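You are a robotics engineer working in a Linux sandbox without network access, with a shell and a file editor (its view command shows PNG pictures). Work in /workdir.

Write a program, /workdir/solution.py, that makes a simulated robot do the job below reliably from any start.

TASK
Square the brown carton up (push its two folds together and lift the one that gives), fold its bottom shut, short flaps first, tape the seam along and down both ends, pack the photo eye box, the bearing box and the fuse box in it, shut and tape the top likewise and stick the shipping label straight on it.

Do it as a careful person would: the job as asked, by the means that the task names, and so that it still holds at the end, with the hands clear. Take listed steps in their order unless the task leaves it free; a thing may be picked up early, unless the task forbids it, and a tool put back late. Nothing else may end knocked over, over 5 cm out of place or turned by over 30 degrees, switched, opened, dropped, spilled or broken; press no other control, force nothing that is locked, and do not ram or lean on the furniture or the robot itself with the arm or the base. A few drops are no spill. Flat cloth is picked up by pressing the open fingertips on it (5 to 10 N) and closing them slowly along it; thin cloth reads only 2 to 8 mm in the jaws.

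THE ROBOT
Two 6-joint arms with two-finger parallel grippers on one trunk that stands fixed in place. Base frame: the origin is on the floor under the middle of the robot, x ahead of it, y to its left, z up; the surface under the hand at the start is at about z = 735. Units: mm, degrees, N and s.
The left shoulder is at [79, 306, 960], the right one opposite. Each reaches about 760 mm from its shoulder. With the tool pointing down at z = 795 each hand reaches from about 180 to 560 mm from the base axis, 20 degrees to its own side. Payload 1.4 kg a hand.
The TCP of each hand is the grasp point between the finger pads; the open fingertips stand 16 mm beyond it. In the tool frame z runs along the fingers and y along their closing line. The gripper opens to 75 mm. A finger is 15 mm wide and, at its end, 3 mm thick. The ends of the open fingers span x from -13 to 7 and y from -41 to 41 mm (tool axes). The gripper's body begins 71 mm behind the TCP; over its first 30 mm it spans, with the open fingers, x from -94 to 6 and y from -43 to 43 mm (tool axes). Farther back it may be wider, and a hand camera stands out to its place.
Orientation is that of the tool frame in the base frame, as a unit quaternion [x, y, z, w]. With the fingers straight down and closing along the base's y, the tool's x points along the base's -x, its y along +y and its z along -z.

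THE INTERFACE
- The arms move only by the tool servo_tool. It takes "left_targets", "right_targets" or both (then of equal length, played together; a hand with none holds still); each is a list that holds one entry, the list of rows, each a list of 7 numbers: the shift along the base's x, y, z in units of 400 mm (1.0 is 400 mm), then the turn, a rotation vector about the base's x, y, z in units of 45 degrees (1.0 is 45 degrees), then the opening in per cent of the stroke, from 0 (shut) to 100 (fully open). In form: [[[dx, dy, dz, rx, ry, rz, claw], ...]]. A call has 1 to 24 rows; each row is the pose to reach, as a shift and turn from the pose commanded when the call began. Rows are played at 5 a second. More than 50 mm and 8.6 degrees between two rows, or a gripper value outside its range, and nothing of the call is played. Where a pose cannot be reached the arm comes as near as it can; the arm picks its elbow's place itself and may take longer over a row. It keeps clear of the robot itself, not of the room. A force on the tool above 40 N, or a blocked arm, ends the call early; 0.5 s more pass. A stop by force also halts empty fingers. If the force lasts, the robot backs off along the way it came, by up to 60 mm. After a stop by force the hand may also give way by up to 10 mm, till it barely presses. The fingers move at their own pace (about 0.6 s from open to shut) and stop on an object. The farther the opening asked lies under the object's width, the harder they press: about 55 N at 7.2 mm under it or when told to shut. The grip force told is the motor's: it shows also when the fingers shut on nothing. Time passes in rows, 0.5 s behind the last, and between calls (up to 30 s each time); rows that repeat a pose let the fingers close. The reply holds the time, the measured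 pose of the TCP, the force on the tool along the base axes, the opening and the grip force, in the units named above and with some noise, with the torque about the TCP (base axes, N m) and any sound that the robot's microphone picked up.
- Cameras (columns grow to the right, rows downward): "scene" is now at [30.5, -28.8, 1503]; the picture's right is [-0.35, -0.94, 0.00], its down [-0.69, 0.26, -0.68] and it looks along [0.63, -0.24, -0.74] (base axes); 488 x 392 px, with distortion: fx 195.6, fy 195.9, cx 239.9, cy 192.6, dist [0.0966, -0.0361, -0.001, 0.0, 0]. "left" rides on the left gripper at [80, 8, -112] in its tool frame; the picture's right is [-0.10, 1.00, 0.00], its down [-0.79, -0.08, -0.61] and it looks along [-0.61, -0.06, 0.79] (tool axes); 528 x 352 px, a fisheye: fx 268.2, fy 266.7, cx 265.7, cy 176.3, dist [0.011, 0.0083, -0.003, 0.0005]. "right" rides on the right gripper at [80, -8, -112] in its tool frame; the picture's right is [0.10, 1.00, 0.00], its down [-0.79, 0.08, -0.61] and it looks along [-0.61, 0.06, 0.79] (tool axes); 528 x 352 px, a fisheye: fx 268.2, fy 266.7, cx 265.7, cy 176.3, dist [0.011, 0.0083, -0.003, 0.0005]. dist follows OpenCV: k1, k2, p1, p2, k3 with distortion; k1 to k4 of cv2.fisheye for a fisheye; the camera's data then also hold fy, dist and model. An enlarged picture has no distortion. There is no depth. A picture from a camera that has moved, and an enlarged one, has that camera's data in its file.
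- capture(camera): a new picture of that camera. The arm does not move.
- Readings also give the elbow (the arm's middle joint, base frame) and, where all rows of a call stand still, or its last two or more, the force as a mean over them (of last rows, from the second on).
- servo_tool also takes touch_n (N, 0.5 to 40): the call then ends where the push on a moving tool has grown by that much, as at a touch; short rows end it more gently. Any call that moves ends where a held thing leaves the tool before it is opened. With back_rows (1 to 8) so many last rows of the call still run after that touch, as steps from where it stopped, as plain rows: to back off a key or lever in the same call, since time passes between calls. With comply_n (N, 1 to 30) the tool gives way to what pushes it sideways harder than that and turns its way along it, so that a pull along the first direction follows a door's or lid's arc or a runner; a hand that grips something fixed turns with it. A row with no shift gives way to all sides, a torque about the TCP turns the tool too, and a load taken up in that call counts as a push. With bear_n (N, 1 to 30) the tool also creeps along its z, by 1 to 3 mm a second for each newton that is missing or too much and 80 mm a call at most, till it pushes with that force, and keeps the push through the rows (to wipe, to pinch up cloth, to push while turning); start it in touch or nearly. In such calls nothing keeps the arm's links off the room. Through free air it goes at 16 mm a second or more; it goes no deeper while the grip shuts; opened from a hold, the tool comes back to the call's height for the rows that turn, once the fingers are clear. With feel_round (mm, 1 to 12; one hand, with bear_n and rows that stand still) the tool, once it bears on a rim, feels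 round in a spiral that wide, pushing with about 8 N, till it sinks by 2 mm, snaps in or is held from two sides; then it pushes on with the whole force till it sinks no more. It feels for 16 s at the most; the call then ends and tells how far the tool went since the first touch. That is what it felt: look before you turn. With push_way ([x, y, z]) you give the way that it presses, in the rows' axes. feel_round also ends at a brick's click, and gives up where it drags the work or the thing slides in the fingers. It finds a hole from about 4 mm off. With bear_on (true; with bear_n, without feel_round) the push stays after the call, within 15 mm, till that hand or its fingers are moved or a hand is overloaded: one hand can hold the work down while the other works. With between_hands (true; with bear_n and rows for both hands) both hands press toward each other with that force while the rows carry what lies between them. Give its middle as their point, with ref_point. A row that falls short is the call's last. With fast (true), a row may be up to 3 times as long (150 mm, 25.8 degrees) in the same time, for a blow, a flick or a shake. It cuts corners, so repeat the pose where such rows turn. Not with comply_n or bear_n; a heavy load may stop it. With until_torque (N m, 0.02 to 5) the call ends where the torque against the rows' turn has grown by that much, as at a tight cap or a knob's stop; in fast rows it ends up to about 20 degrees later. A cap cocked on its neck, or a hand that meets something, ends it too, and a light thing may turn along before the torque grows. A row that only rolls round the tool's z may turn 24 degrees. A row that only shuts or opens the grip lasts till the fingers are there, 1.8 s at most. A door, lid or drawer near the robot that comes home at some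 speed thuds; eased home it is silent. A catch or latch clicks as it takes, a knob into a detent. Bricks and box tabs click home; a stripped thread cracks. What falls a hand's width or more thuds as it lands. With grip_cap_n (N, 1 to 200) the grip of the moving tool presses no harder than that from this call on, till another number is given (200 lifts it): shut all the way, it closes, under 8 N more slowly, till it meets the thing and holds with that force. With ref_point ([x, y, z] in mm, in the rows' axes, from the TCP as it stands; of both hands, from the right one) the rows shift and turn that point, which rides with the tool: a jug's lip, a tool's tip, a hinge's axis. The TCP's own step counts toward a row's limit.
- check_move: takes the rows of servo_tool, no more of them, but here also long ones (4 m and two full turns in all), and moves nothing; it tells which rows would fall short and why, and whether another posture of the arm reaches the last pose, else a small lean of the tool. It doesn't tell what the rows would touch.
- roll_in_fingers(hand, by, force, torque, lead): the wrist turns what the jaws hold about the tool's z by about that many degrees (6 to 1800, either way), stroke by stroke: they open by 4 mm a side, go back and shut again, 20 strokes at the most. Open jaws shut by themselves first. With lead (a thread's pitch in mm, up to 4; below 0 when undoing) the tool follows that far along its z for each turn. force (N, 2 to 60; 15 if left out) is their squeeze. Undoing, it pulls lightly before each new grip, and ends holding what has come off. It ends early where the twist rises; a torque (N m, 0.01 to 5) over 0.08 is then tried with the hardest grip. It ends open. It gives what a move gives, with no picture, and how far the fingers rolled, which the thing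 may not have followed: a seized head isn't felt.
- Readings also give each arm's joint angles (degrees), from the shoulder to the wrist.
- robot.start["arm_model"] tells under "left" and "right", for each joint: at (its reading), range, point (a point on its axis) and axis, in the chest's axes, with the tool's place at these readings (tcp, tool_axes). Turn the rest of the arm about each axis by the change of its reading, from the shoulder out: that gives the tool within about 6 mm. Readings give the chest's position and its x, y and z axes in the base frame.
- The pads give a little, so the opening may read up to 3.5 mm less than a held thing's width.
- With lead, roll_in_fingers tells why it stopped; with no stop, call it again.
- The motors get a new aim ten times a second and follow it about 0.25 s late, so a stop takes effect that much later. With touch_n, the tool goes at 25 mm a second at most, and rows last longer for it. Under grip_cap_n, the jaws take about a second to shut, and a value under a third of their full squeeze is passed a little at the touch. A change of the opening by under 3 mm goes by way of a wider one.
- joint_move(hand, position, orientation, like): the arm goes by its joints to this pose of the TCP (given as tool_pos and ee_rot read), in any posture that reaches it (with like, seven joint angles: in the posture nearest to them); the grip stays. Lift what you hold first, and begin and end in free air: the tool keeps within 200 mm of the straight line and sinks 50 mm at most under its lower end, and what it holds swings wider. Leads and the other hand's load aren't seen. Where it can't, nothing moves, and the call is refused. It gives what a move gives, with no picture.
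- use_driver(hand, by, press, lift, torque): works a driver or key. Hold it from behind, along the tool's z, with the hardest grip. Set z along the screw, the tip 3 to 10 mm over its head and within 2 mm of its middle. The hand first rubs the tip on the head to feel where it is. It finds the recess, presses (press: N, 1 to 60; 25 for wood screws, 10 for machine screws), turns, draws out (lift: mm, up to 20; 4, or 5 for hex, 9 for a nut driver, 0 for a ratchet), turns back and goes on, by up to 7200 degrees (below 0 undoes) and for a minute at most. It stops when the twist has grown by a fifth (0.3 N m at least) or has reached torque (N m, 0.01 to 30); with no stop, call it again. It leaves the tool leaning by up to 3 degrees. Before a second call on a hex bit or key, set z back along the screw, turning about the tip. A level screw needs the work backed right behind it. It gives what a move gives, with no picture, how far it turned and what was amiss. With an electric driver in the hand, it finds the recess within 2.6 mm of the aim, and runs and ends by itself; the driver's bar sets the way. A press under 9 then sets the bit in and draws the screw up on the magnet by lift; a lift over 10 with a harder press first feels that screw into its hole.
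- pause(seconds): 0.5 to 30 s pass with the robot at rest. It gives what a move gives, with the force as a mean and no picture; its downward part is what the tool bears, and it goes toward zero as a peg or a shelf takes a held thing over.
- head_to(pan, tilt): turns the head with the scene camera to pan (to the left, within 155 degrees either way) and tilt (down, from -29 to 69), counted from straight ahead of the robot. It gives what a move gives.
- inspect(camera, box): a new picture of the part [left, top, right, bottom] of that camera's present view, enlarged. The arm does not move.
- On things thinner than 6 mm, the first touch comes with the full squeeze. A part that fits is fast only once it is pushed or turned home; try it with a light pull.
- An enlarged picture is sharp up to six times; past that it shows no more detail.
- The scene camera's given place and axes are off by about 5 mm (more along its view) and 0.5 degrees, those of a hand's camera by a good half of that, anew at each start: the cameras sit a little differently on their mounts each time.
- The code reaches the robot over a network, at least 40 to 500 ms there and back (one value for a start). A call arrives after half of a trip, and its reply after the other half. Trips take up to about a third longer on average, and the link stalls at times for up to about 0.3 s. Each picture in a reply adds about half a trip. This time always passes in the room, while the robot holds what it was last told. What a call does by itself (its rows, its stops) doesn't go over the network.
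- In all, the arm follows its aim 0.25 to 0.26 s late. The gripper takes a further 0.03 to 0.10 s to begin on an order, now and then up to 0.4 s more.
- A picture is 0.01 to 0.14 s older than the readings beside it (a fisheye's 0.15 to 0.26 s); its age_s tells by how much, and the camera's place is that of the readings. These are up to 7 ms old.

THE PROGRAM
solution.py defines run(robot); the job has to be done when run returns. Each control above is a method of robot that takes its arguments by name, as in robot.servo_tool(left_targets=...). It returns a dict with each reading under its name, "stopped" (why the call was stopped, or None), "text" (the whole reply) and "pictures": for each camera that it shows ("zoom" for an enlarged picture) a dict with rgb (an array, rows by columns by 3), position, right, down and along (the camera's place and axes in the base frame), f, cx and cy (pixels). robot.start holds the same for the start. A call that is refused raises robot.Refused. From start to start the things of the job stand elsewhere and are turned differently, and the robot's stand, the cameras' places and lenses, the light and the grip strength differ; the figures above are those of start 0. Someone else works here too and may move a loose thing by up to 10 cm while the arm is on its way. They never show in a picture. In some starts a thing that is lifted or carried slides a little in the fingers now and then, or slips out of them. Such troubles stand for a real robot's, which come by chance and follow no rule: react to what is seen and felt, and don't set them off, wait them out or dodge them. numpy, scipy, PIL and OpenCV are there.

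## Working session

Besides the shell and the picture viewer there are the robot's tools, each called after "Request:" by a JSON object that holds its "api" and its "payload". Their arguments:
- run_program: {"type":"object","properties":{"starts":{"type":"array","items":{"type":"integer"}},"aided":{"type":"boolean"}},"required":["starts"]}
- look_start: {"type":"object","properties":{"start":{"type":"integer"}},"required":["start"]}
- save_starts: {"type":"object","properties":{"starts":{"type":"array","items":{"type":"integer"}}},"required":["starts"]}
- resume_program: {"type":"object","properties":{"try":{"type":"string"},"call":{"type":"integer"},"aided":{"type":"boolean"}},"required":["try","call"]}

Start 0 reads:
time_s: 0.0
left_tool_pos: [300.2, 397.1, 948.2]
left_ee_rot: [0.0, 1.0, 0.004, -0.001]
left_ft_force: [-0.6, 0.4, -0.1]
left_moment: [0.03, -0.04, -0.03]
left_gripper_width: 75.0
left_gripper_force: 0.1
left_joint angles: [-18.6, 6.6, 0.0, 104.9, 68.5, 90.5, -18.6]
left_elbow: [107.9, 316.2, 1221.9]
right_tool_pos: [346.6, -336.4, 972.7]
right_ee_rot: [-0.003, 1.0, 0.001, 0.003]
right_ft_force: [0.2, -0.1, -0.2]
right_moment: [-0.02, 0.02, -0.01]
right_gripper_width: 75.0
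right_gripper_force: 0.1
right_joint angles: [-6.3, 13.0, 0.0, 91.7, 75.1, 89.9, -6.6]
right_elbow: [139.0, -309.0, 1217.2]
chest position: [-0.1, 0.2, 960.2]
chest axes: [[1.0, 0.0, 0.0], [0.0, 1.0, 0.0], [0.0, 0.0, 1.0]]
head pan, tilt: [-20.7, 47.4]
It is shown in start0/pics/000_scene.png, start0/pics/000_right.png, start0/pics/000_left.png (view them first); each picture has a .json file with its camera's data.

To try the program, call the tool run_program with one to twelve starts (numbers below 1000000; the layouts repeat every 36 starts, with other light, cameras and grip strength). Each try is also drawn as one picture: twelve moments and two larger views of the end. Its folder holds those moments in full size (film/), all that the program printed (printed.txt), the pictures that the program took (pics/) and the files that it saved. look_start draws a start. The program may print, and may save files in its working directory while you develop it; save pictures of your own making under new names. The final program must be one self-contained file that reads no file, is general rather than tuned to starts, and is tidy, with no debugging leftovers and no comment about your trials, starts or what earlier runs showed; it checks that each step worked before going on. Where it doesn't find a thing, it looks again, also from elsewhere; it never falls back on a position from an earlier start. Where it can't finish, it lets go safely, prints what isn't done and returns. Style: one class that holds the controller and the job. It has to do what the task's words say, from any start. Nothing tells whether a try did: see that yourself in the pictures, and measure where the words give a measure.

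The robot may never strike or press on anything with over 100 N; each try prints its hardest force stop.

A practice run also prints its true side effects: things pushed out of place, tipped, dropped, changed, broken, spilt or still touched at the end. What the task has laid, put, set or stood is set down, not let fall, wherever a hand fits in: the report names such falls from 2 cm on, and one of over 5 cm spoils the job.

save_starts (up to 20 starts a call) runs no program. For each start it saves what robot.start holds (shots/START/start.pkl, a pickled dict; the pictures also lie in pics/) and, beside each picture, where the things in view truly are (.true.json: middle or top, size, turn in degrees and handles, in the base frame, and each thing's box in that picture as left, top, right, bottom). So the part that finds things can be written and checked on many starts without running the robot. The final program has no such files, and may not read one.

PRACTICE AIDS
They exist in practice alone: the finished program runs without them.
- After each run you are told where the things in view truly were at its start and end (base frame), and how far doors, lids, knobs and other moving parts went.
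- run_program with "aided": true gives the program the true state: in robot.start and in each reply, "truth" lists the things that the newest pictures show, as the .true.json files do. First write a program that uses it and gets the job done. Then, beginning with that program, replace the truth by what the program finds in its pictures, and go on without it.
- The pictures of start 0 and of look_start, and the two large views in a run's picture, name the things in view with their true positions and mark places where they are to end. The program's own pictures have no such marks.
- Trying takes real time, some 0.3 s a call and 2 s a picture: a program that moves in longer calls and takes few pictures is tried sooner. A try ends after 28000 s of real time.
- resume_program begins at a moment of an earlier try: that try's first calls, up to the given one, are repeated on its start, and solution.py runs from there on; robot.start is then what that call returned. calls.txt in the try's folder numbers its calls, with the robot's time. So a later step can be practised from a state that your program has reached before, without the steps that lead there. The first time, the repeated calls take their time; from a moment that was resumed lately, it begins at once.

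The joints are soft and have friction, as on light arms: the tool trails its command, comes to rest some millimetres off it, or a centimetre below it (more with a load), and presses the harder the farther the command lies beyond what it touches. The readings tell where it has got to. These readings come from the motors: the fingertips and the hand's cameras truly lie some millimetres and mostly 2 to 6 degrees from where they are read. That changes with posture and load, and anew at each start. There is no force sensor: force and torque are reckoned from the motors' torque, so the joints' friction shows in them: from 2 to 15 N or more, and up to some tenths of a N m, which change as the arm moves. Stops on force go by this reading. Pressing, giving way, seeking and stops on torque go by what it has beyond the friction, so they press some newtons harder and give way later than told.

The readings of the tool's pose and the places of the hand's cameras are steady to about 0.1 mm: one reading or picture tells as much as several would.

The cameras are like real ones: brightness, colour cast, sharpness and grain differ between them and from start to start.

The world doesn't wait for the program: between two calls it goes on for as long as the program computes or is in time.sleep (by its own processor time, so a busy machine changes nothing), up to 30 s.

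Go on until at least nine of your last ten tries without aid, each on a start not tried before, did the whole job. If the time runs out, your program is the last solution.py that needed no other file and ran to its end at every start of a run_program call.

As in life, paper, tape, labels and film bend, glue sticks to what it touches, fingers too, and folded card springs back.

```bash
cd /workdir; ls -laR . | head -50; nproc; free -g; python3 -c "import cv2, scipy, numpy, PIL; print(cv2.__version__, scipy.__version__, numpy.__version__, PIL.__version__)"; for f in start0/pics/*.json; do echo $f; cat $f; echo; done
```

```text
.:
total 16
drwxr-xr-x  4 agent agent 4096 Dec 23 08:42 .
drwxr-xr-x 22 root  root  4096 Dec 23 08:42 ..
drwxr-xr-x  2 agent agent 4096 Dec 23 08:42 pics
drwxr-xr-x  3 agent agent 4096 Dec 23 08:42 start0

./pics:
total 8
drwxr-xr-x 2 agent agent 4096 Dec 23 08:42 .
drwxr-xr-x 4 agent agent 4096 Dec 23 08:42 ..

./start0:
total 12
drwxr-xr-x 3 agent agent 4096 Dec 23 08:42 .
drwxr-xr-x 4 agent agent 4096 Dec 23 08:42 ..
drwxr-xr-x 2 agent agent 4096 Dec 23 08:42 pics

./start0/pics:
total 804
drwxr-xr-x 2 agent agent   4096 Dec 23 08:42 .
drwxr-xr-x 3 agent agent   4096 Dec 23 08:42 ..
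-rw-r--r-- 1 agent agent    270 Jan  1  1970 000_left.json
-rw-r--r-- 1 agent agent 279350 Jan  1  1970 000_left.png
-rw-r--r-- 1 agent agent    271 Jan  1  1970 000_right.json
-rw-r--r-- 1 agent agent 253491 Jan  1  1970 000_right.png
-rw-r--r-- 1 agent agent    270 Jan  1  1970 000_scene.json
-rw-r--r-- 1 agent agent 263894 Jan  1  1970 000_scene.png
2
               total        used        free      shared  buff/cache   available
Mem:               3           0           3           0           0           3
Swap:              0           0           0
4.12.0 1.16.1 2.3.5 12.3.0
start0/pics/000_left.json
{"position": [220.3, 405.3, 1058.7], "right": [0.0991, 0.9951, 0.0072], "down": [0.7889, -0.083, 0.6088], "along": [0.6064, -0.0547, -0.7933], "f": 268.2, "cx": 265.7, "cy": 176.3, "fy": 266.7, "dist": [0.011, 0.0083, -0.003, 0.0005], "model": "fisheye", "age_s": 0.198}
start0/pics/000_right.json
{"position": [265.7, -345.0, 1083.4], "right": [-0.1012, 0.9948, 0.0005], "down": [0.7848, 0.0796, 0.6147], "along": [0.6114, 0.0625, -0.7888], "f": 268.2, "cx": 265.7, "cy": 176.3, "fy": 266.7, "dist": [0.011, 0.0083, -0.003, 0.0005], "model": "fisheye", "age_s": 0.162}
start0/pics/000_scene.json
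{"position": [30.5, -28.8, 1503.0], "right": [-0.3528, -0.9357, 0.0], "down": [-0.689, 0.2597, -0.6767], "along": [0.6332, -0.2387, -0.7363], "f": 195.6, "cx": 239.9, "cy": 192.6, "fy": 195.9, "dist": [0.0966, -0.0361, -0.001, 0.0, 0], "model": "radial", "age_s": 0.114}
```

View /workdir/start0/pics/000_scene.png

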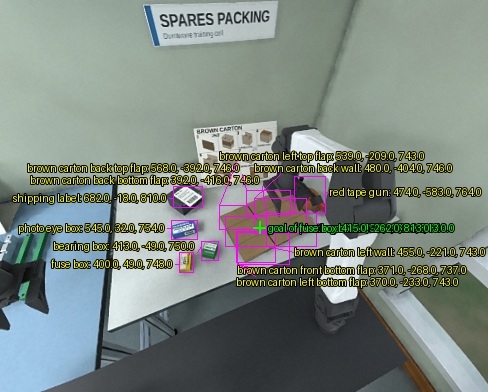

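View /workdir/start0/pics/000_right.png

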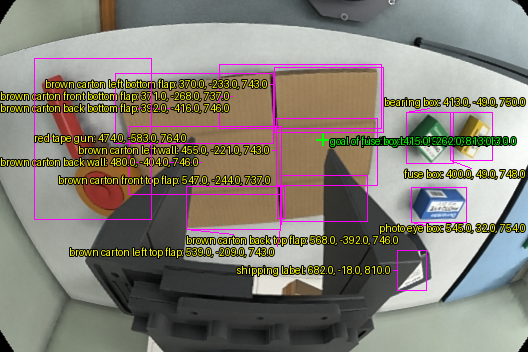

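View /workdir/start0/pics/000_left.png

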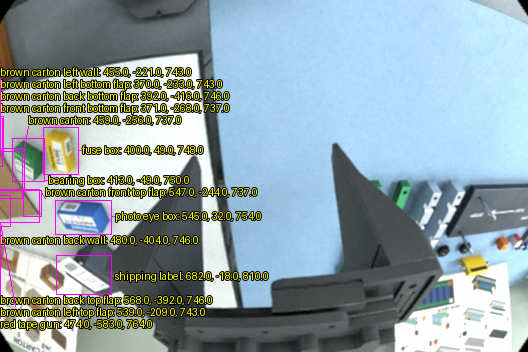

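Request:
{"api": "save_starts", "payload": {"starts": [0,1,2,3,4,5,6,7,8,9,10,11,12,13,14,15,16,17,18,19]}}

```text
shots/0: start.pkl, pics/000_scene.true.json, pics/000_right.true.json, pics/000_left.true.json
shots/1: start.pkl, pics/000_scene.true.json, pics/000_right.true.json, pics/000_left.true.json
shots/2: start.pkl, pics/000_scene.true.json, pics/000_right.true.json, pics/000_left.true.json
shots/3: start.pkl, pics/000_scene.true.json, pics/000_right.true.json, pics/000_left.true.json
shots/4: start.pkl, pics/000_scene.true.json, pics/000_right.true.json, pics/000_left.true.json
shots/5: start.pkl, pics/000_scene.true.json, pics/000_right.true.json, pics/000_left.true.json
shots/6: start.pkl, pics/000_scene.true.json, pics/000_right.true.json, pics/000_left.true.json
shots/7: start.pkl, pics/000_scene.true.json, pics/000_right.true.json, pics/000_left.true.json
shots/8: start.pkl, pics/000_scene.true.json, pics/000_right.true.json, pics/000_left.true.json
shots/9: start.pkl, pics/000_scene.true.json, pics/000_right.true.json, pics/000_left.true.json
shots/10: start.pkl, pics/000_scene.true.json, pics/000_right.true.json, pics/000_left.true.json
shots/11: start.pkl, pics/000_scene.true.json, pics/000_right.true.json, pics/000_left.true.json
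shots/12: start.pkl, pics/000_scene.true.json, pics/000_right.true.json, pics/000_left.true.json
shots/13: start.pkl, pics/000_scene.true.json, pics/000_right.true.json, pics/000_left.true.json
shots/14: start.pkl, pics/000_scene.true.json, pics/000_right.true.json, pics/000_left.true.json
shots/15: start.pkl, pics/000_scene.true.json, pics/000_right.true.json, pics/000_left.true.json
shots/16: start.pkl, pics/000_scene.true.json, pics/000_right.true.json, pics/000_left.true.json
shots/17: start.pkl, pics/000_scene.true.json, pics/000_right.true.json, pics/000_left.true.json
shots/18: start.pkl, pics/000_scene.true.json, pics/000_right.true.json, pics/000_left.true.json
shots/19: start.pkl, pics/000_scene.true.json, pics/000_right.true.json, pics/000_left.true.json
```

Request:
{"api": "look_start", "payload": {"start": 1}}

```text
time_s: 0.0
left_tool_pos: [269.5, 40.3, 976.2]
left_ee_rot: [0.001, 1.0, -0.004, -0.001]
left_ft_force: [0.2, 0.2, -0.5]
left_moment: [0.01, -0.02, 0.05]
left_gripper_width: 75.0
left_gripper_force: 0.1
left_joint angles: [45.5, 19.8, 0.0, 82.1, 77.8, 89.6, 45.5]
left_elbow: [137.2, 222.1, 1208.2]
right_tool_pos: [350.7, -270.1, 950.5]
right_ee_rot: [0.0, 1.0, 0.002, 0.0]
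right_ft_force: [-0.4, -0.1, -0.5]
right_moment: [-0.01, 0.01, 0.03]
right_gripper_width: 75.0
right_gripper_force: 0.0
right_joint angles: [5.0, 14.3, 0.0, 95.2, 70.5, 89.8, 5.1]
right_elbow: [144.9, -293.2, 1216.0]
chest position: [-0.0, 0.1, 959.9]
chest axes: [[1.0, 0.0, 0.0], [0.0, 1.0, 0.0], [0.0, 0.0, 1.0]]
head pan, tilt: [-2.0, 54.5]
pictures: runs/002_start1/pics/000_scene.png, runs/002_start1/pics/000_right.png, runs/002_start1/pics/000_left.png
```

```bash
cd /workdir; ls shots/0 shots/0/pics runs/*; cat shots/0/pics/000_scene.true.json; echo; cat shots/0/pics/000_right.true.json; echo; python3 -c "
import pickle
d=pickle.load(open('shots/0/start.pkl','rb'))
for k,v in d.items():
    if k=='pictures':
        for c,p in v.items(): print(c,{a:(b if a!='rgb' else b.shape) for a,b in p.items()})
    else: print(k,v)
"
```

```text
runs/002_start1:
pics

shots/0:
pics
start.pkl

shots/0/pics:
000_left.json
000_left.png
000_left.true.json
000_right.json
000_right.png
000_right.true.json
000_scene.json
000_scene.png
000_scene.true.json
{"time_s": 0.0, "things": [{"name": "brown carton", "centre": [459.0, -256.0, 737.0], "size": [220.0, 101.0, 4.0], "yaw": -82.0, "tilt": 0, "foot_top_z": [735.0, 738.0]}, {"name": "photo eye box", "centre": [545.0, 32.0, 754.0], "size": [98.0, 48.0, 38.0], "yaw": -91.0, "tilt": 0, "foot_top_z": [735.0, 773.0], "box": [171, 220, 197, 239]}, {"name": "brown carton inside", "top": [415.0, -262.0, 813.0], "size": [208.0, 138.0], "yaw": -82.0}, {"name": "bearing box", "centre": [413.0, -49.0, 750.0], "size": [54.0, 54.0, 30.0], "yaw": 57.0, "tilt": 0, "foot_top_z": [735.0, 765.0], "box": [201, 241, 218, 260]}, {"name": "fuse box", "centre": [400.0, 49.0, 748.0], "size": [66.0, 40.0, 26.0], "yaw": 165.0, "tilt": 0, "foot_top_z": [735.0, 761.0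], "box": [179, 252, 193, 272]}, {"name": "shipping label", "centre": [682.0, -18.0, 810.0], "size": [76.0, 114.0, 0.0], "yaw": -58.0, "tilt": 0, "foot_top_z": [809.0, 811.0], "box": [173, 186, 202, 207]}, {"name": "brown carton front bottom flap", "centre": [371.0, -268.0, 737.0], "handles": [[337.0, -237.0, 737.0]], "moves": "turns", "axis": [-0.14, 0.99, 0.0], "pivot": [409.0, -263.0, 737.0], "now": 0.0, "shut_open": [90.0, 0.0], "box": [237, 232, 289, 264]}, {"name": "brown carton back bottom flap", "centre": [392.0, -416.0, 746.0], "handles": [[367.0, -456.0, 746.0]], "moves": "turns", "axis": [0.14, -0.99, 0.0], "pivot": [430.0, -411.0, 746.0], "now": 0.0, "shut_open": [90.0, 0.0], "box": [266, 213, 316, 246]}, {"name": "brown carton left bottom flap", "centre": [370.0, -233.0, 743.0], "handles": [[344.0, -260.0, 744.0]], "moves": "turns", "axis": [0.14, -0.99, 0.03], "pivot": [408.0, -227.0, 743.0], "now": 0.0, "shut_open": [90.0, 0.0], "box": [236, 231, 275, 262]}, {"name": "brown carton back wall", "centre": [480.0, -404.0, 746.0], "moves": "turns", "axis": [-0.99, -0.14, 0.0], "pivot": [495.0, -513.0, 744.0], "now": 178.0, "shut_open": [90.0, 0.0], "box": [254, 198, 306, 233]}, {"name": "brown carton left wall", "centre": [455.0, -221.0, 743.0], "moves": "turns", "axis": [-0.99, -0.14, 0.0], "pivot": [465.0, -295.0, 744.0], "now": 2.0, "shut_open": [90.0, 0.0], "box": [225, 216, 266, 246]}, {"name": "brown carton front top flap", "centre": [547.0, -244.0, 737.0], "handles": [[577.0, -240.0, 737.0]], "moves": "turns", "axis": [0.14, -0.99, 0.0], "pivot": [510.0, -249.0, 737.0], "now": 0.0, "shut_open": [90.0, 0.0]}, {"name": "brown carton back top flap", "centre": [568.0, -392.0, 746.0], "handles": [[597.0, -388.0, 746.0]], "moves": "turns", "axis": [-0.14, 0.99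, 0.0], "pivot": [530.0, -397.0, 746.0], "now": 0.0, "shut_open": [90.0, 0.0], "box": [246, 190, 290, 215]}, {"name": "brown carton left top flap", "centre": [539.0, -209.0, 743.0], "handles": [[568.0, -205.0, 743.0]], "moves": "turns", "axis": [-0.14, 0.99, -0.03], "pivot": [501.0, -215.0, 743.0], "now": 0.0, "shut_open": [90.0, 0.0], "box": [219, 205, 254, 229]}, {"name": "red tape gun", "centre": [474.0, -583.0, 764.0], "size": [307.0, 125.0, 58.0], "yaw": 12.0, "tilt": 0, "foot_top_z": [735.0, 793.0], "handles": [[386.0, -620.0, 764.0]], "box": [294, 176, 325, 213]}]}
{"time_s": 0.0, "things": [{"name": "brown carton", "centre": [459.0, -256.0, 737.0], "size": [220.0, 101.0, 4.0], "yaw": -82.0, "tilt": 0, "foot_top_z": [735.0, 738.0]}, {"name": "photo eye box", "centre": [545.0, 32.0, 754.0], "size": [98.0, 48.0, 38.0], "yaw": -91.0, "tilt": 0, "foot_top_z": [735.0, 773.0], "box": [411, 187, 466, 222]}, {"name": "brown carton inside", "top": [415.0, -262.0, 813.0], "size": [208.0, 138.0], "yaw": -82.0}, {"name": "bearing box", "centre": [413.0, -49.0, 750.0], "size": [54.0, 54.0, 30.0], "yaw": 57.0, "tilt": 0, "foot_top_z": [735.0, 765.0], "box": [406, 112, 453, 163]}, {"name": "fuse box", "centre": [400.0, 49.0, 748.0], "size": [66.0, 40.0, 26.0], "yaw": 165.0, "tilt": 0, "foot_top_z": [735.0, 761.0], "box": [450, 112, 492, 160]}, {"name": "shipping label", "centre": [682.0, -18.0, 810.0], "size": [76.0, 114.0, 0.0], "yaw": -58.0, "tilt": 0, "foot_top_z": [809.0, 811.0], "box": [397, 250, 426, 290]}, {"name": "brown carton front bottom flap", "centre": [371.0, -268.0, 737.0], "handles": [[337.0, -237.0, 737.0]], "moves": "turns", "axis": [-0.14, 0.99, 0.0], "pivot": [409.0, -263.0, 737.0], "now": 0.0, "shut_open": [90.0, 0.0], "box": [219, 64, 381, 128]}, {"name": "brown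 carton back bottom flap", "centre": [392.0, -416.0, 746.0], "handles": [[367.0, -456.0, 746.0]], "moves": "turns", "axis": [0.14, -0.99, 0.0], "pivot": [430.0, -411.0, 746.0], "now": 0.0, "shut_open": [90.0, 0.0], "box": [115, 73, 273, 143]}, {"name": "brown carton left bottom flap", "centre": [370.0, -233.0, 743.0], "handles": [[344.0, -260.0, 744.0]], "moves": "turns", "axis": [0.14, -0.99, 0.03], "pivot": [408.0, -227.0, 743.0], "now": 0.0, "shut_open": [90.0, 0.0], "box": [274, 67, 383, 132]}, {"name": "brown carton back wall", "centre": [480.0, -404.0, 746.0], "moves": "turns", "axis": [-0.99, -0.14, 0.0], "pivot": [495.0, -513.0, 744.0], "now": 178.0, "shut_open": [90.0, 0.0], "box": [129, 126, 281, 194]}, {"name": "brown carton left wall", "centre": [455.0, -221.0, 743.0], "moves": "turns", "axis": [-0.99, -0.14, 0.0], "pivot": [465.0, -295.0, 744.0], "now": 2.0, "shut_open": [90.0, 0.0], "box": [276, 118, 377, 185]}, {"name": "brown carton front top flap", "centre": [547.0, -244.0, 737.0], "handles": [[577.0, -240.0, 737.0]], "moves": "turns", "axis": [0.14, -0.99, 0.0], "pivot": [510.0, -249.0, 737.0], "now": 0.0, "shut_open": [90.0, 0.0], "box": [277, 186, 284, 218]}, {"name": "brown carton back top flap", "centre": [568.0, -392.0, 746.0], "handles": [[597.0, -388.0, 746.0]], "moves": "turns", "axis": [-0.14, 0.99, 0.0], "pivot": [530.0, -397.0, 746.0], "now": 0.0, "shut_open": [90.0, 0.0], "box": [186, 186, 280, 229]}, {"name": "brown carton left top flap", "centre": [539.0, -209.0, 743.0], "handles": [[568.0, -205.0, 743.0]], "moves": "turns", "axis": [-0.14, 0.99, -0.03], "pivot": [501.0, -215.0, 743.0], "now": 0.0, "shut_open": [90.0, 0.0], "box": [281, 175, 367, 221]}, {"name": "red tape gun", "centre": [474.0, -583.0, 764.0], "size": [307.0, 125.0, 58.0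], "yaw": 12.0, "tilt": 0, "foot_top_z": [735.0, 793.0], "handles": [[386.0, -620.0, 764.0]], "box": [34, 58, 151, 219]}]}
stopped None
text time_s: 0.0
left_tool_pos: [300.2, 397.1, 948.2]
left_ee_rot: [0.0, 1.0, 0.004, -0.001]
left_ft_force: [-0.6, 0.4, -0.1]
left_moment: [0.03, -0.04, -0.03]
left_gripper_width: 75.0
left_gripper_force: 0.1
left_joint angles: [-18.6, 6.6, 0.0, 104.9, 68.5, 90.5, -18.6]
left_elbow: [107.9, 316.2, 1221.9]
right_tool_pos: [346.6, -336.4, 972.7]
right_ee_rot: [-0.003, 1.0, 0.001, 0.003]
right_ft_force: [0.2, -0.1, -0.2]
right_moment: [-0.02, 0.02, -0.01]
right_gripper_width: 75.0
right_gripper_force: 0.1
right_joint angles: [-6.3, 13.0, 0.0, 91.7, 75.1, 89.9, -6.6]
right_elbow: [139.0, -309.0, 1217.2]
chest position: [-0.1, 0.2, 960.2]
chest axes: [[1.0, 0.0, 0.0], [0.0, 1.0, 0.0], [0.0, 0.0, 1.0]]
head pan, tilt: [-20.7, 47.4]
time_s 0.0
left_tool_pos [300.2, 397.1, 948.2]
left_ee_rot [0.0, 1.0, 0.004, -0.001]
left_ft_force [-0.6, 0.4, -0.1]
left_moment [0.03, -0.04, -0.03]
left_gripper_width 75.0
left_gripper_force 0.1
left_joint angles [-18.6, 6.6, 0.0, 104.9, 68.5, 90.5, -18.6]
left_elbow [107.9, 316.2, 1221.9]
right_tool_pos [346.6, -336.4, 972.7]
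right_ee_rot [-0.003, 1.0, 0.001, 0.003]
right_ft_force [0.2, -0.1, -0.2]
right_moment [-0.02, 0.02, -0.01]
right_gripper_width 75.0
right_gripper_force 0.1
right_joint angles [-6.3, 13.0, 0.0, 91.7, 75.1, 89.9, -6.6]
right_elbow [139.0, -309.0, 1217.2]
chest position [-0.1, 0.2, 960.2]
chest axes [[1.0, 0.0, 0.0], [0.0, 1.0, 0.0], [0.0, 0.0, 1.0]]
head pan, tilt [-20.7, 47.4]
scene {'position': array([  30.5,  -28.8, 1503. ]), 'right': array([-0.3528, -0.9357,  0.    ]), 'down': array([-0.689 ,  0.2597, -0.6767]), 'along': array([ 0.6332, -0.2387, -0.7363]), 'f': 195.6, 'cx': 239.9, 'cy': 192.6, 'fy': 195.9, 'dist': array([ 0.0966, -0.0361, -0.001 ,  0.    ,  0.    ]), 'model': 'radial', 'age_s': 0.114, 'rgb': (392, 488, 3)}
right {'position': array([ 265.7, -345. , 1083.4]), 'right': array([-1.012e-01,  9.948e-01,  5.000e-04]), 'down': array([0.7848, 0.0796, 0.6147]), 'along': array([ 0.6114,  0.0625, -0.7888]), 'f': 268.2, 'cx': 265.7, 'cy': 176.3, 'fy': 266.7, 'dist': array([ 0.011 ,  0.0083, -0.003 ,  0.0005]), 'model': 'fisheye', 'age_s': 0.162, 'rgb': (352, 528, 3)}
left {'position': array([ 220.3,  405.3, 1058.7]), 'right': array([0.0991, 0.9951, 0.0072]), 'down': array([ 0.7889, -0.083 ,  0.6088]), 'along': array([ 0.6064, -0.0547, -0.7933]), 'f': 268.2, 'cx': 265.7, 'cy': 176.3, 'fy': 266.7, 'dist': array([ 0.011 ,  0.0083, -0.003 ,  0.0005]), 'model': 'fisheye', 'age_s': 0.198, 'rgb': (352, 528, 3)}
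arm_model {'left': {'at': [-18.63, 6.57, 0.0, 104.88, 68.5, 90.47, -18.65], 'range': [[-148.0, 173.0], [-88.0, 118.0], [0.0, 0.0], [2.0, 175.0], [-88.0, 88.0], [2.0, 178.0], [-118.0, 118.0]], 'point': [[60.0, 300.0, -40.9], [79.0, 306.4, 0.0], [79.0, 306.4, 0.0], [107.6, 316.0, 262.3], [344.5, 395.9, 228.5], [382.0, 408.5, 154.5], [344.5, 396.2, 119.2]], 'axis': [[0.0, 0.0, -1.0], [-0.3194, 0.9476, 0.0], [0.0, 0.0, 0.0], [-0.3194, 0.9476, 0.0], [-0.3194, 0.9476, 0.0], [0.9476, 0.3194, 0.0008], [0.0019, -0.0079, 1.0]], 'slides': [False, False, False, False, False, False, False], 'tcp': [300.2, 397.2, -11.7], 'tool_axes': [[-1.0, 0.0004, 0.0019], [0.0004, 1.0, 0.0079], [-0.0019, 0.0079, -1.0]]}, 'right': {'at': [-6.31, 12.98, 0.0, 91.71, 75.06, 89.88, -6.59], 'range': [[-148.0, 173.0], [-88.0, 118.0], [0.0, 0.0], [2.0, 175.0], [-88.0, 88.0], [2.0, 178.0], [-118.0, 118.0]], 'point': [[60.0, -300.0, -40.9], [79.9, -302.2, 0.0], [79.9, -302.2, 0.0], [138.8, -308.7, 257.3], [389.5, -336.4, 253.1], [429.1, -340.8, 179.3], [390.0, -336.4, 143.8]], 'axis': [[0.0, 0.0, 1.0], [0.1099, 0.9939, 0.0], [0.0, 0.0, 0.0], [0.1099, 0.9939, 0.0], [0.1099, 0.9939, 0.0], [-0.9939, 0.1099, -0.0043], [0.0045, 0.0016, -1.0]], 'slides': [False, False, False, False, False, False, False], 'tcp': [346.6, -336.4, 12.6], 'tool_axes': [[-1.0, -0.005, -0.0045], [-0.005, 1.0, 0.0015], [0.0045, 0.0016, -1.0]]}}
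```

View /workdir/runs/002_start1/pics/000_scene.png

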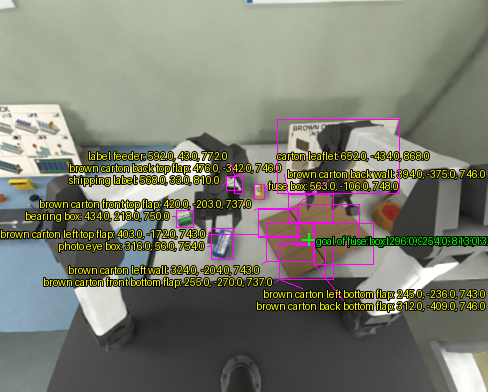

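Request:
{"api": "save_starts", "payload": {"starts": [20,21,22,23,24,25,26,27,28,29,30,31,32,33,34,35]}}

```text
shots/20: start.pkl, pics/000_scene.true.json, pics/000_right.true.json, pics/000_left.true.json
shots/21: start.pkl, pics/000_scene.true.json, pics/000_right.true.json, pics/000_left.true.json
shots/22: start.pkl, pics/000_scene.true.json, pics/000_right.true.json, pics/000_left.true.json
shots/23: start.pkl, pics/000_scene.true.json, pics/000_right.true.json, pics/000_left.true.json
shots/24: start.pkl, pics/000_scene.true.json, pics/000_right.true.json, pics/000_left.true.json
shots/25: start.pkl, pics/000_scene.true.json, pics/000_right.true.json, pics/000_left.true.json
shots/26: start.pkl, pics/000_scene.true.json, pics/000_right.true.json, pics/000_left.true.json
shots/27: start.pkl, pics/000_scene.true.json, pics/000_right.true.json, pics/000_left.true.json
shots/28: start.pkl, pics/000_scene.true.json, pics/000_right.true.json, pics/000_left.true.json
shots/29: start.pkl, pics/000_scene.true.json, pics/000_right.true.json, pics/000_left.true.json
shots/30: start.pkl, pics/000_scene.true.json, pics/000_right.true.json, pics/000_left.true.json
shots/31: start.pkl, pics/000_scene.true.json, pics/000_right.true.json, pics/000_left.true.json
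shots/32: start.pkl, pics/000_scene.true.json, pics/000_right.true.json, pics/000_left.true.json
shots/33: start.pkl, pics/000_scene.true.json, pics/000_right.true.json, pics/000_left.true.json
shots/34: start.pkl, pics/000_scene.true.json, pics/000_right.true.json, pics/000_left.true.json
shots/35: start.pkl, pics/000_scene.true.json, pics/000_right.true.json, pics/000_left.true.json
```

```bash
cd /workdir; cat > /workdir/sum.py <<'E'
import json,glob,pickle,numpy as np
for s in range(36):
    T={}
    for f in glob.glob(f'shots/{s}/pics/*.true.json'):
        for t in json.load(open(f))['things']: T[t['name']]=t
    d=pickle.load(open(f'shots/{s}/start.pkl','rb'))
    o=f'{s:2d} '
    for n in ['brown carton','red tape gun','photo eye box','bearing box','fuse box','shipping label','label feeder','carton leaflet']:
        t=T.get(n)
        o+= f"| {n[:5]} "+(f"{t['centre'][0]:4.0f} {t['centre'][1]:4.0f} {t['centre'][2]:4.0f} y{t['yaw']:4.0f} " if t else '-'*21)
    print(o)
    if s==35 or s==1: print({k:(v.get('size')) for k,v in T.items()})
E
python3 sum.py
```

```text
 0 | brown  459 -256  737 y -82 | red t  474 -583  764 y  12 | photo  545   32  754 y -91 | beari  413  -49  750 y  57 | fuse   400   49  748 y 165 | shipp  682  -18  810 y -58 | label ---------------------| carto ---------------------
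 1 | brown  337 -237  737 y -68 | red t ---------------------| photo  316   56  754 y -19 | beari  434  218  750 y 107 | fuse   563 -106  748 y-180 | shipp  568   33  810 y -68 | label  592   43  772 y -68 | carto  652 -434  868 y -89 
{'brown carton': [220.0, 101.0, 4.0], 'photo eye box': [98.0, 48.0, 38.0], 'brown carton inside': [208.0, 138.0], 'bearing box': [54.0, 54.0, 30.0], 'fuse box': [66.0, 40.0, 26.0], 'shipping label': [76.0, 114.0, 0.0], 'brown carton left wall': None, 'brown carton front bottom flap': None, 'brown carton back wall': None, 'brown carton front top flap': None, 'brown carton left bottom flap': None, 'brown carton left top flap': None, 'brown carton back bottom flap': None, 'brown carton back top flap': None, 'carton leaflet': [420.0, 193.0, 265.0], 'label feeder': [120.0, 118.0, 75.0]}
 2 | brown  452 -105  737 y-106 | red t ---------------------| photo  467  216  754 y  10 | beari  478   68  750 y  49 | fuse   434  335  748 y-135 | shipp  680  175  810 y-120 | label  702  162  772 y-120 | carto ---------------------
 3 | brown  487 -222  737 y -78 | red t ---------------------| photo  314   -3  754 y -90 | beari  404  -13  750 y-138 | fuse   547   15  748 y  91 | shipp  638  -34  810 y -92 | label  664  -35  772 y -92 | carto ---------------------
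 4 | brown  483 -238  737 y -92 | red t ---------------------| photo  459  -36  754 y 130 | beari  617    7  750 y  -5 | fuse   641  113  748 y  56 | shipp  745 -105  810 y -71 | label ---------------------| carto ---------------------
 5 | brown ---------------------| red t  466 -577  764 y  34 | photo  316  145  754 y-156 | beari  392  -16  750 y   7 | fuse   335  261  748 y 106 | shipp  576   67  810 y -94 | label  602   65  772 y -94 | carto  753 -242  868 y -93 
 6 | brown ---------------------| red t ---------------------| photo  433   25  754 y-134 | beari  464  181  750 y -98 | fuse   579   40  748 y 132 | shipp  743   64  810 y -67 | label ---------------------| carto ---------------------
 7 | brown  349 -143  737 y -81 | red t ---------------------| photo  323   62  754 y-114 | beari  483   72  750 y 107 | fuse   555  -36  748 y  63 | shipp  594  111  810 y -71 | label ---------------------| carto  731 -196  868 y -91 
 8 | brown  326 -247  737 y-104 | red t  451 -537  764 y   0 | photo  265   48  754 y -20 | beari  407  243  750 y 147 | fuse   385   72  748 y   4 | shipp  557   89  810 y -69 | label ---------------------| carto  656 -249  868 y -90 
 9 | brown  348 -129  737 y -69 | red t ---------------------| photo  323   99  754 y -31 | beari  420  236  750 y  52 | fuse   460  121  748 y 101 | shipp  644   93  810 y -96 | label  669   90  772 y -96 | carto  733 -236  868 y -72 
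10 | brown  426  -90  737 y -82 | red t ---------------------| photo  330  256  754 y-130 | beari  286   29  750 y-159 | fuse   439  183  748 y 178 | shipp  601   21  810 y -74 | label  626   28  772 y -74 | carto ---------------------
11 | brown  370 -177  737 y -83 | red t ---------------------| photo  385  137  754 y-153 | beari  571  -79  750 y -49 | fuse   414   38  748 y  56 | shipp  564   47  810 y -98 | label ---------------------| carto ---------------------
12 | brown  414 -122  737 y -64 | red t ---------------------| photo  414   97  754 y  81 | beari  511   66  750 y  27 | fuse   587  240  748 y -88 | shipp  624   86  810 y-107 | label  649   79  772 y-107 | carto ---------------------
13 | brown  319    6  737 y -53 | red t ---------------------| photo  239  201  754 y  82 | beari  420  202  750 y 156 | fuse   305  329  748 y -83 | shipp  570  160  810 y-104 | label  595  153  772 y-104 | carto ---------------------
14 | brown  462 -180  737 y-103 | red t  506 -548  764 y   3 | photo  408   45  754 y -53 | beari  333  183  750 y -83 | fuse   434  179  748 y  33 | shipp  560  109  810 y-124 | label  581   95  772 y-124 | carto ---------------------
15 | brown  387 -277  737 y -58 | red t  535 -603  764 y   6 | photo  313   63  754 y 130 | beari  341  -70  750 y-117 | fuse   414  141  748 y-117 | shipp  539   87  810 y -98 | label  565   84  772 y -98 | carto ---------------------
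16 | brown  361 -275  737 y -90 | red t ---------------------| photo  262   -6  754 y 115 | beari  524 -127  750 y  85 | fuse   412  126  748 y-152 | shipp  536  -25  810 y -90 | label  562  -25  772 y -90 | carto ---------------------
17 | brown  411 -225  737 y -90 | red t ---------------------| photo  283  -29  754 y   4 | beari  345   99  750 y  62 | fuse   481  106  748 y-100 | shipp  586   25  810 y -90 | label ---------------------| carto ---------------------
18 | brown  511 -225  737 y -90 | red t ---------------------| photo  411   91  754 y-116 | beari  578  -10  750 y-131 | fuse   367  -11  748 y  22 | shipp  686   25  810 y -90 | label ---------------------| carto ---------------------
19 | brown  478 -260  737 y  13 | red t ---------------------| photo  410  181  754 y  29 | beari  590  278  750 y -66 | fuse   510   47  748 y  91 | shipp  607   51  810 y-104 | label ---------------------| carto ---------------------
20 | brown  393 -208  737 y -89 | red t ---------------------| photo  326   65  754 y  20 | beari  436   24  750 y-169 | fuse   456  170  748 y  69 | shipp  599  -33  810 y -57 | label  621  -19  772 y -57 | carto ---------------------
21 | brown  305 -122  737 y -74 | red t  397 -477  764 y   1 | photo  284   66  754 y -24 | beari  384  169  750 y -49 | fuse   444  310  748 y -36 | shipp  527   55  810 y -65 | label  551   66  772 y -65 | carto ---------------------
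22 | brown ---------------------| red t  495 -509  764 y  -4 | photo  320   56  754 y -78 | beari  420  108  750 y -25 | fuse   374  234  748 y-131 | shipp  603   56  810 y -71 | label  627   65  772 y -71 | carto ---------------------
23 | brown  349 -120  737 y -75 | red t  417 -475  764 y  12 | photo  325   68  754 y 171 | beari  526   -5  750 y  56 | fuse   373  175  748 y-135 | shipp  557  125  810 y -91 | label  583  124  772 y -91 | carto ---------------------
24 | brown  514  -95  737 y -91 | red t ---------------------| photo  476  108  754 y 100 | beari  322  187  750 y-112 | fuse   296  -79  748 y-109 | shipp  584  169  810 y -84 | label ---------------------| carto ---------------------
25 | brown  337 -215  737 y -75 | red t  442 -557  764 y  15 | photo  271   -4  754 y -93 | beari  435   -9  750 y -81 | fuse   394  181  748 y -23 | shipp  562  113  810 y-102 | label  587  108  772 y-102 | carto ---------------------
26 | brown  456 -352  737 y-130 | red t ---------------------| photo  324 -170  754 y  18 | beari  379   21  750 y  11 | fuse   323  140  748 y-145 | shipp  489  -15  810 y -95 | label  515  -17  772 y -95 | carto ---------------------
27 | brown  432 -274  737 y-119 | red t  411 -658  764 y  -3 | photo  357  -40  754 y  31 | beari  600 -176  750 y-123 | fuse   335   65  748 y -19 | shipp  463    0  810 y -87 | label  489    2  772 y -87 | carto ---------------------
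28 | brown  411 -125  737 y -90 | red t ---------------------| photo  493   99  754 y -95 | beari  540  239  750 y  59 | fuse   364  247  748 y 115 | shipp  586  125  810 y -90 | label  612  125  772 y -90 | carto ---------------------
29 | brown  477 -256  737 y-107 | red t ---------------------| photo  439  -15  754 y -15 | beari  305   -9  750 y 137 | fuse   383   87  748 y  -5 | shipp  493  109  810 y -73 | label  518  117  772 y -73 | carto ---------------------
30 | brown  511 -175  737 y -90 | red t ---------------------| photo  393  127  754 y  -2 | beari  473  216  750 y -81 | fuse   506   34  748 y-103 | shipp  686   75  810 y -90 | label ---------------------| carto ---------------------
31 | brown  523 -149  737 y-111 | red t ---------------------| photo  456  249  754 y -17 | beari  454   43  750 y   4 | fuse   559  256  748 y 169 | shipp  636  125  810 y -90 | label ---------------------| carto ---------------------
32 | brown  411 -275  737 y -90 | red t  440 -686  764 y  10 | photo  285  -68  754 y-164 | beari  382  -27  750 y  89 | fuse   584 -193  748 y 122 | shipp  586  -25  810 y -90 | label ---------------------| carto ---------------------
33 | brown  446 -234  737 y-108 | red t ---------------------| photo  330   77  754 y 103 | beari  380  -28  750 y -84 | fuse   473  114  748 y 157 | shipp  617   17  810 y-100 | label  642   12  772 y-100 | carto ---------------------
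34 | brown ---------------------| red t ---------------------| photo  428  -16  754 y  96 | beari  478  148  750 y -20 | fuse   516   15  748 y -83 | shipp  745  -81  810 y -57 | label ---------------------| carto ---------------------
35 | brown  420 -218  737 y -85 | red t ---------------------| photo  444  181  754 y  35 | beari  487  -38  750 y-170 | fuse   401  -25  748 y   1 | shipp  649   47  810 y-119 | label ---------------------| carto ---------------------
{'brown carton': [220.0, 101.0, 4.0], 'photo eye box': [98.0, 48.0, 38.0], 'brown carton inside': [208.0, 138.0], 'bearing box': [54.0, 54.0, 30.0], 'fuse box': [66.0, 40.0, 26.0], 'shipping label': [76.0, 114.0, 0.0], 'brown carton left bottom flap': None, 'brown carton front bottom flap': None, 'brown carton left wall': None, 'brown carton back bottom flap': None, 'brown carton back wall': None, 'brown carton left top flap': None, 'brown carton front top flap': None, 'brown carton back top flap': None}
```

```bash
cd /workdir; mkdir -p v; cat > mont.py <<'E'
import sys,cv2,numpy as np
def mont(files,out,cols,scale=1.0,crop=None,labels=None):
    ims=[]
    for i,f in enumerate(files):
        im=cv2.imread(f) if isinstance(f,str) else f
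        if crop: im=im[crop[1]:crop[3],crop[0]:crop[2]]
        if scale!=1: im=cv2.resize(im,None,fx=scale,fy=scale,interpolation=cv2.INTER_CUBIC if scale>1 else cv2.INTER_AREA)
        im=im.copy()
        cv2.putText(im,labels[i] if labels else (f.split('/')[-1] if isinstance(f,str) else str(i)),(3,14),0,0.45,(0,255,255),1)
        ims.append(im)
    h=max(i.shape[0] for i in ims); w=max(i.shape[1] for i in ims)
    rows=(len(ims)+cols-1)//cols
    M=np.zeros((rows*h,cols*w,3),np.uint8)
    for k,im in enumerate(ims):
        M[(k//cols)*h:(k//cols)*h+im.shape[0],(k%cols)*w:(k%cols)*w+im.shape[1]]=im
    cv2.imwrite(out,M)
if __name__=='__main__':
    mont(sys.argv[4:],sys.argv[1],int(sys.argv[2]),float(sys.argv[3]))
E
python3 -c "
from mont import *
mont([f'shots/{s}/pics/000_scene.png' for s in range(12)],'v/m.png',4,1.0,labels=[str(s) for s in range(12)])
"
cat > solution.py <<'E'
import numpy as np
def run(robot):
    print([m for m in dir(robot) if not m.startswith('_')])
    r=robot.inspect(camera='scene',box=[185,110,295,198])
    print(r['text'])
    print({k:v for k,v in r['pictures']['zoom'].items() if k!='rgb'}, r['pictures']['zoom']['rgb'].shape)
    r=robot.inspect(camera='scene',box=[150,160,230,225])
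    r=robot.inspect(camera='scene',box=[200,170,340,280])
    r=robot.inspect(camera='right',box=[10,50,190,230])
    r=robot.inspect(camera='right',box=[110,50,400,240])
E
```

```text
(no output)
```

View /workdir/v/m.png

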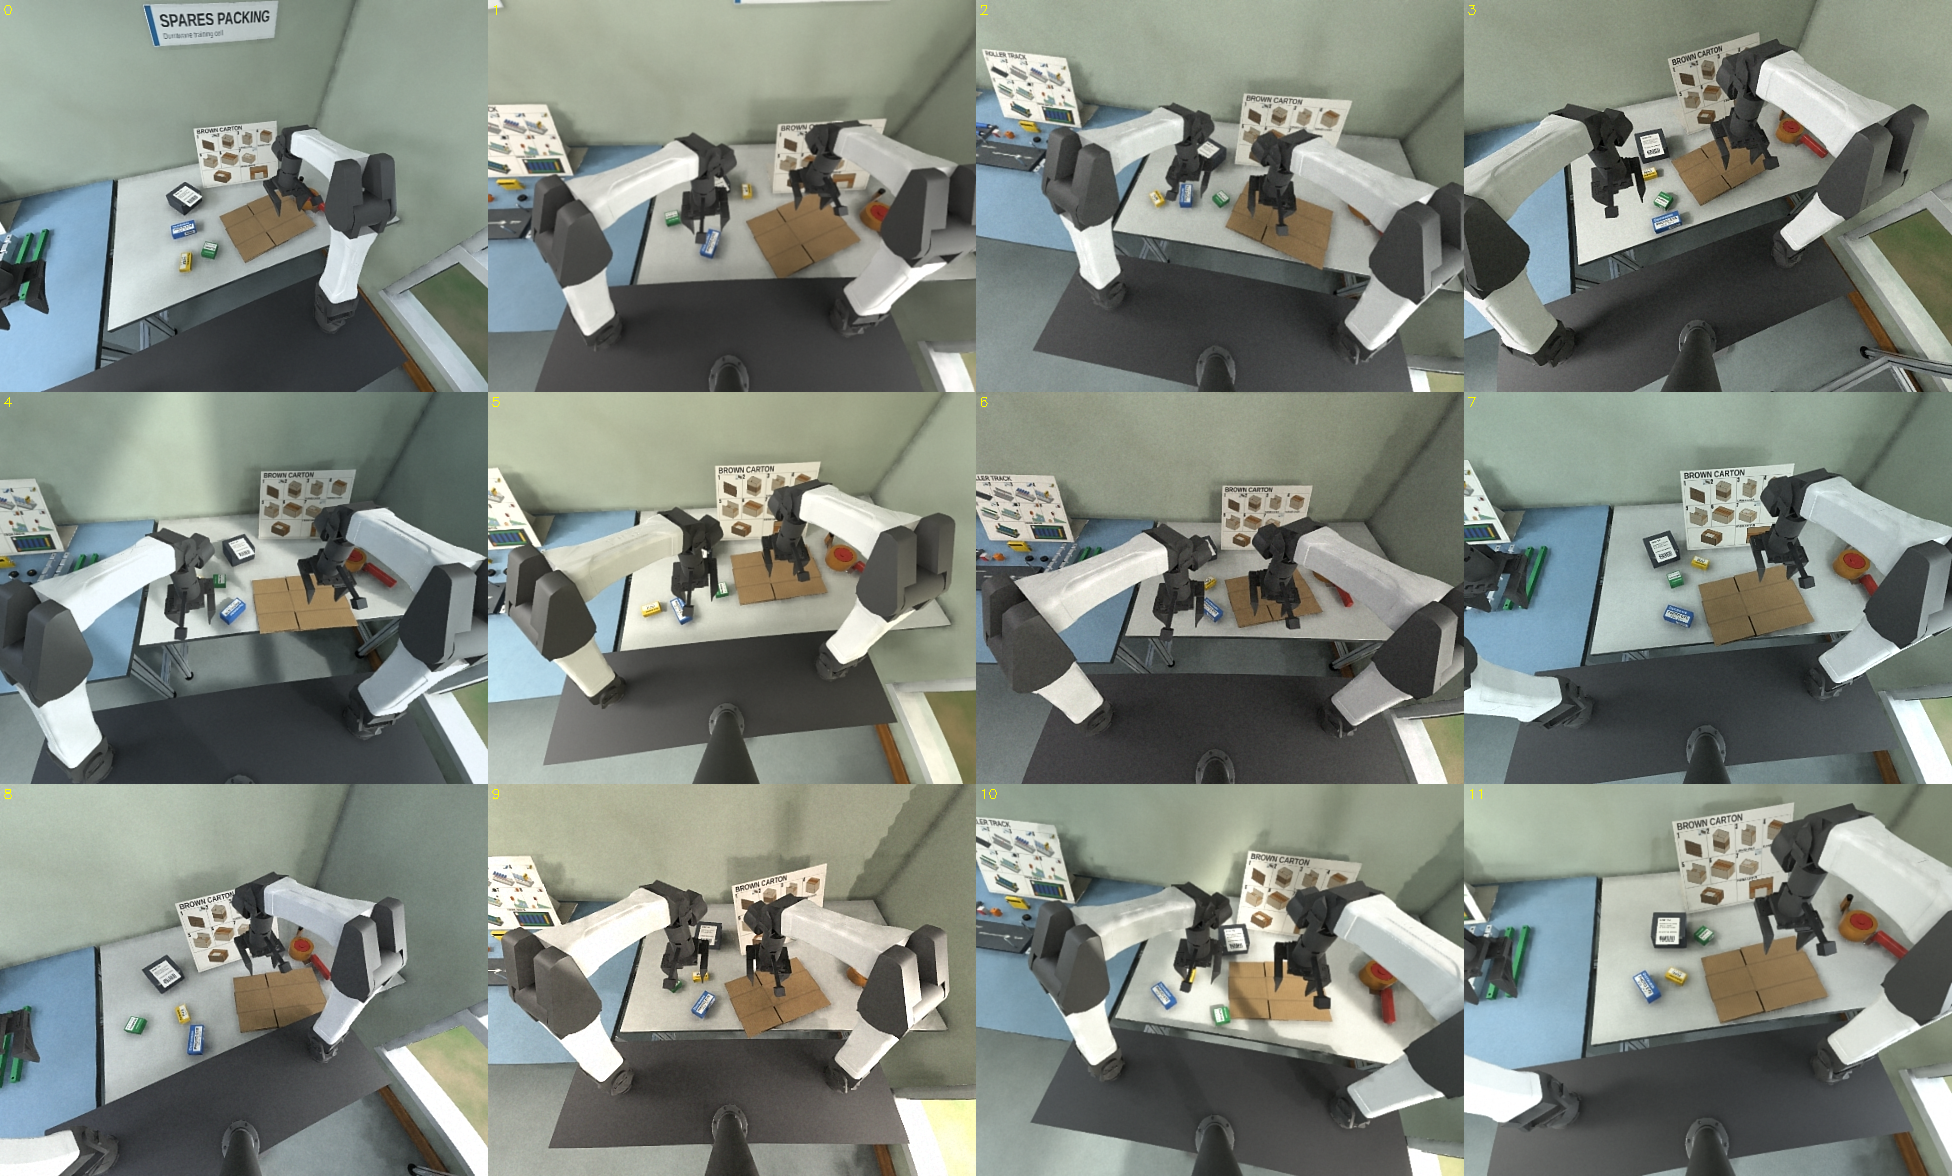

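Request:
{"api": "run_program", "payload": {"starts": [0], "aided": true}}

```text
start 0: the program ran to its end; ended at 1 s after 5 calls; force stops 0; side effects: none; picture: runs/004_start0/film.png
truly, at the start (base frame, mm): brown carton middle [459.0, -256.0, 737.0], turned -82.0 degrees; photo eye box middle [545.0, 32.0, 754.0], turned -91.0 degrees; brown carton inside top [415.0, -262.0, 813.0], turned -82.0 degrees; bearing box middle [413.0, -49.0, 750.0], turned 57.0 degrees; fuse box middle [400.0, 49.0, 748.0], turned 165.0 degrees; shipping label middle [682.0, -18.0, 810.0], turned -58.0 degrees; brown carton front bottom flap middle [371.0, -268.0, 737.0], turned to 0.0 degrees (shut 90.0, open 0.0); brown carton back bottom flap middle [392.0, -416.0, 746.0], turned to 0.0 degrees (shut 90.0, open 0.0); brown carton left bottom flap middle [370.0, -233.0, 743.0], turned to 0.0 degrees (shut 90.0, open 0.0); brown carton back wall middle [480.0, -404.0, 746.0], turned to 178.0 degrees (shut 90.0, open 0.0); brown carton left wall middle [455.0, -221.0, 743.0], turned to 2.0 degrees (shut 90.0, open 0.0); brown carton front top flap middle [547.0, -244.0, 737.0], turned to 0.0 degrees (shut 90.0, open 0.0); brown carton back top flap middle [568.0, -392.0, 746.0], turned to 0.0 degrees (shut 90.0, open 0.0); brown carton left top flap middle [539.0, -209.0, 743.0], turned to 0.0 degrees (shut 90.0, open 0.0); red tape gun middle [474.0, -583.0, 764.0], turned 12.0 degrees
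truly, at the end (base frame, mm): brown carton middle [459.0, -256.0, 737.0], turned -82.0 degrees; photo eye box middle [545.0, 32.0, 754.0], turned -91.0 degrees; brown carton inside top [415.0, -262.0, 813.0], turned -82.0 degrees; bearing box middle [413.0, -49.0, 750.0], turned 57.0 degrees; fuse box middle [400.0, 49.0, 748.0], turned 165.0 degrees; shipping label middle [682.0, -18.0, 810.0], turned -58.0 degrees; brown carton front bottom flap middle [371.0, -268.0, 737.0], turned to 0.0 degrees (shut 90.0, open 0.0); brown carton back bottom flap middle [392.0, -416.0, 746.0], turned to 0.0 degrees (shut 90.0, open 0.0); brown carton left bottom flap middle [370.0, -233.0, 743.0], turned to 0.0 degrees (shut 90.0, open 0.0); brown carton back wall middle [480.0, -404.0, 746.0], turned to 178.0 degrees (shut 90.0, open 0.0); brown carton left wall middle [455.0, -221.0, 743.0], turned to 2.0 degrees (shut 90.0, open 0.0); brown carton front top flap middle [547.0, -244.0, 737.0], turned to 0.0 degrees (shut 90.0, open 0.0); brown carton back top flap middle [568.0, -392.0, 746.0], turned to 0.0 degrees (shut 90.0, open 0.0); brown carton left top flap middle [539.0, -209.0, 743.0], turned to 0.0 degrees (shut 90.0, open 0.0); red tape gun middle [474.0, -583.0, 764.0], turned 12.0 degrees
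truly, parts that move: brown carton front bottom flap turns from 90 (shut) to 0 (open) degrees: 0 at the start, 0 to 0 on the way, 0 at the end; brown carton back bottom flap turns from 90 (shut) to 0 (open) degrees: 0 at the start, 0 to 0 on the way, 0 at the end; brown carton left bottom flap turns from 90 (shut) to 0 (open) degrees: 0 at the start, 0 to 0 on the way, 0 at the end; brown carton back wall turns from 90 (shut) to 0 (open) degrees: 178 at the start, 178 to 178 on the way, 178 at the end; brown carton left wall turns from 90 (shut) to 0 (open) degrees: 2 at the start, 2 to 2 on the way, 2 at the end; brown carton front top flap turns from 90 (shut) to 0 (open) degrees: 0 at the start, 0 to 0 on the way, 0 at the end; brown carton back top flap turns from 90 (shut) to 0 (open) degrees: 0 at the start, 0 to 0 on the way, 0 at the end; brown carton left top flap turns from 90 (shut) to 0 (open) degrees: 0 at the start, 0 to 0 on the way, 0 at the end
['Refused', 'start']
4.47 times; it has an f, cx and cy of its own
{'position': array([  30.5,  -28.8, 1503. ]), 'right': array([-0.3528, -0.9357,  0.    ]), 'down': array([-0.689 ,  0.2597, -0.6767]), 'along': array([ 0.6332, -0.2387, -0.7363]), 'f': 873.7, 'cx': 243.5, 'cy': 364.9, 'age_s': 0.131} (392, 488, 3)
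```

```bash
cd /workdir; ls -R runs/004_start0; cat runs/004_start0/calls.txt; python3 mont.py v/m.png 3 1.3 runs/004_start0/pics/00[1-5]*.png
```

```text
runs/004_start0:
calls.txt
film
film.png
pics
printed.txt
solution.py

runs/004_start0/film:
00_0s.png
01_0s.png
02_0s.png
03_0s.png
04_0s.png
05_0s.png
06_1s.png
07_1s.png
08_1s.png
09_1s.png
10_1s.png
11_1s.png

runs/004_start0/pics:
000_left.json
000_left.png
000_right.json
000_right.png
000_scene.json
000_scene.png
001_zoom.json
001_zoom.png
002_zoom.json
002_zoom.png
003_zoom.json
003_zoom.png
004_zoom.json
004_zoom.png
005_zoom.json
005_zoom.png
1 0.1 s inspect
2 0.1 s inspect
3 0.2 s inspect
4 0.3 s inspect
5 0.4 s inspect
```

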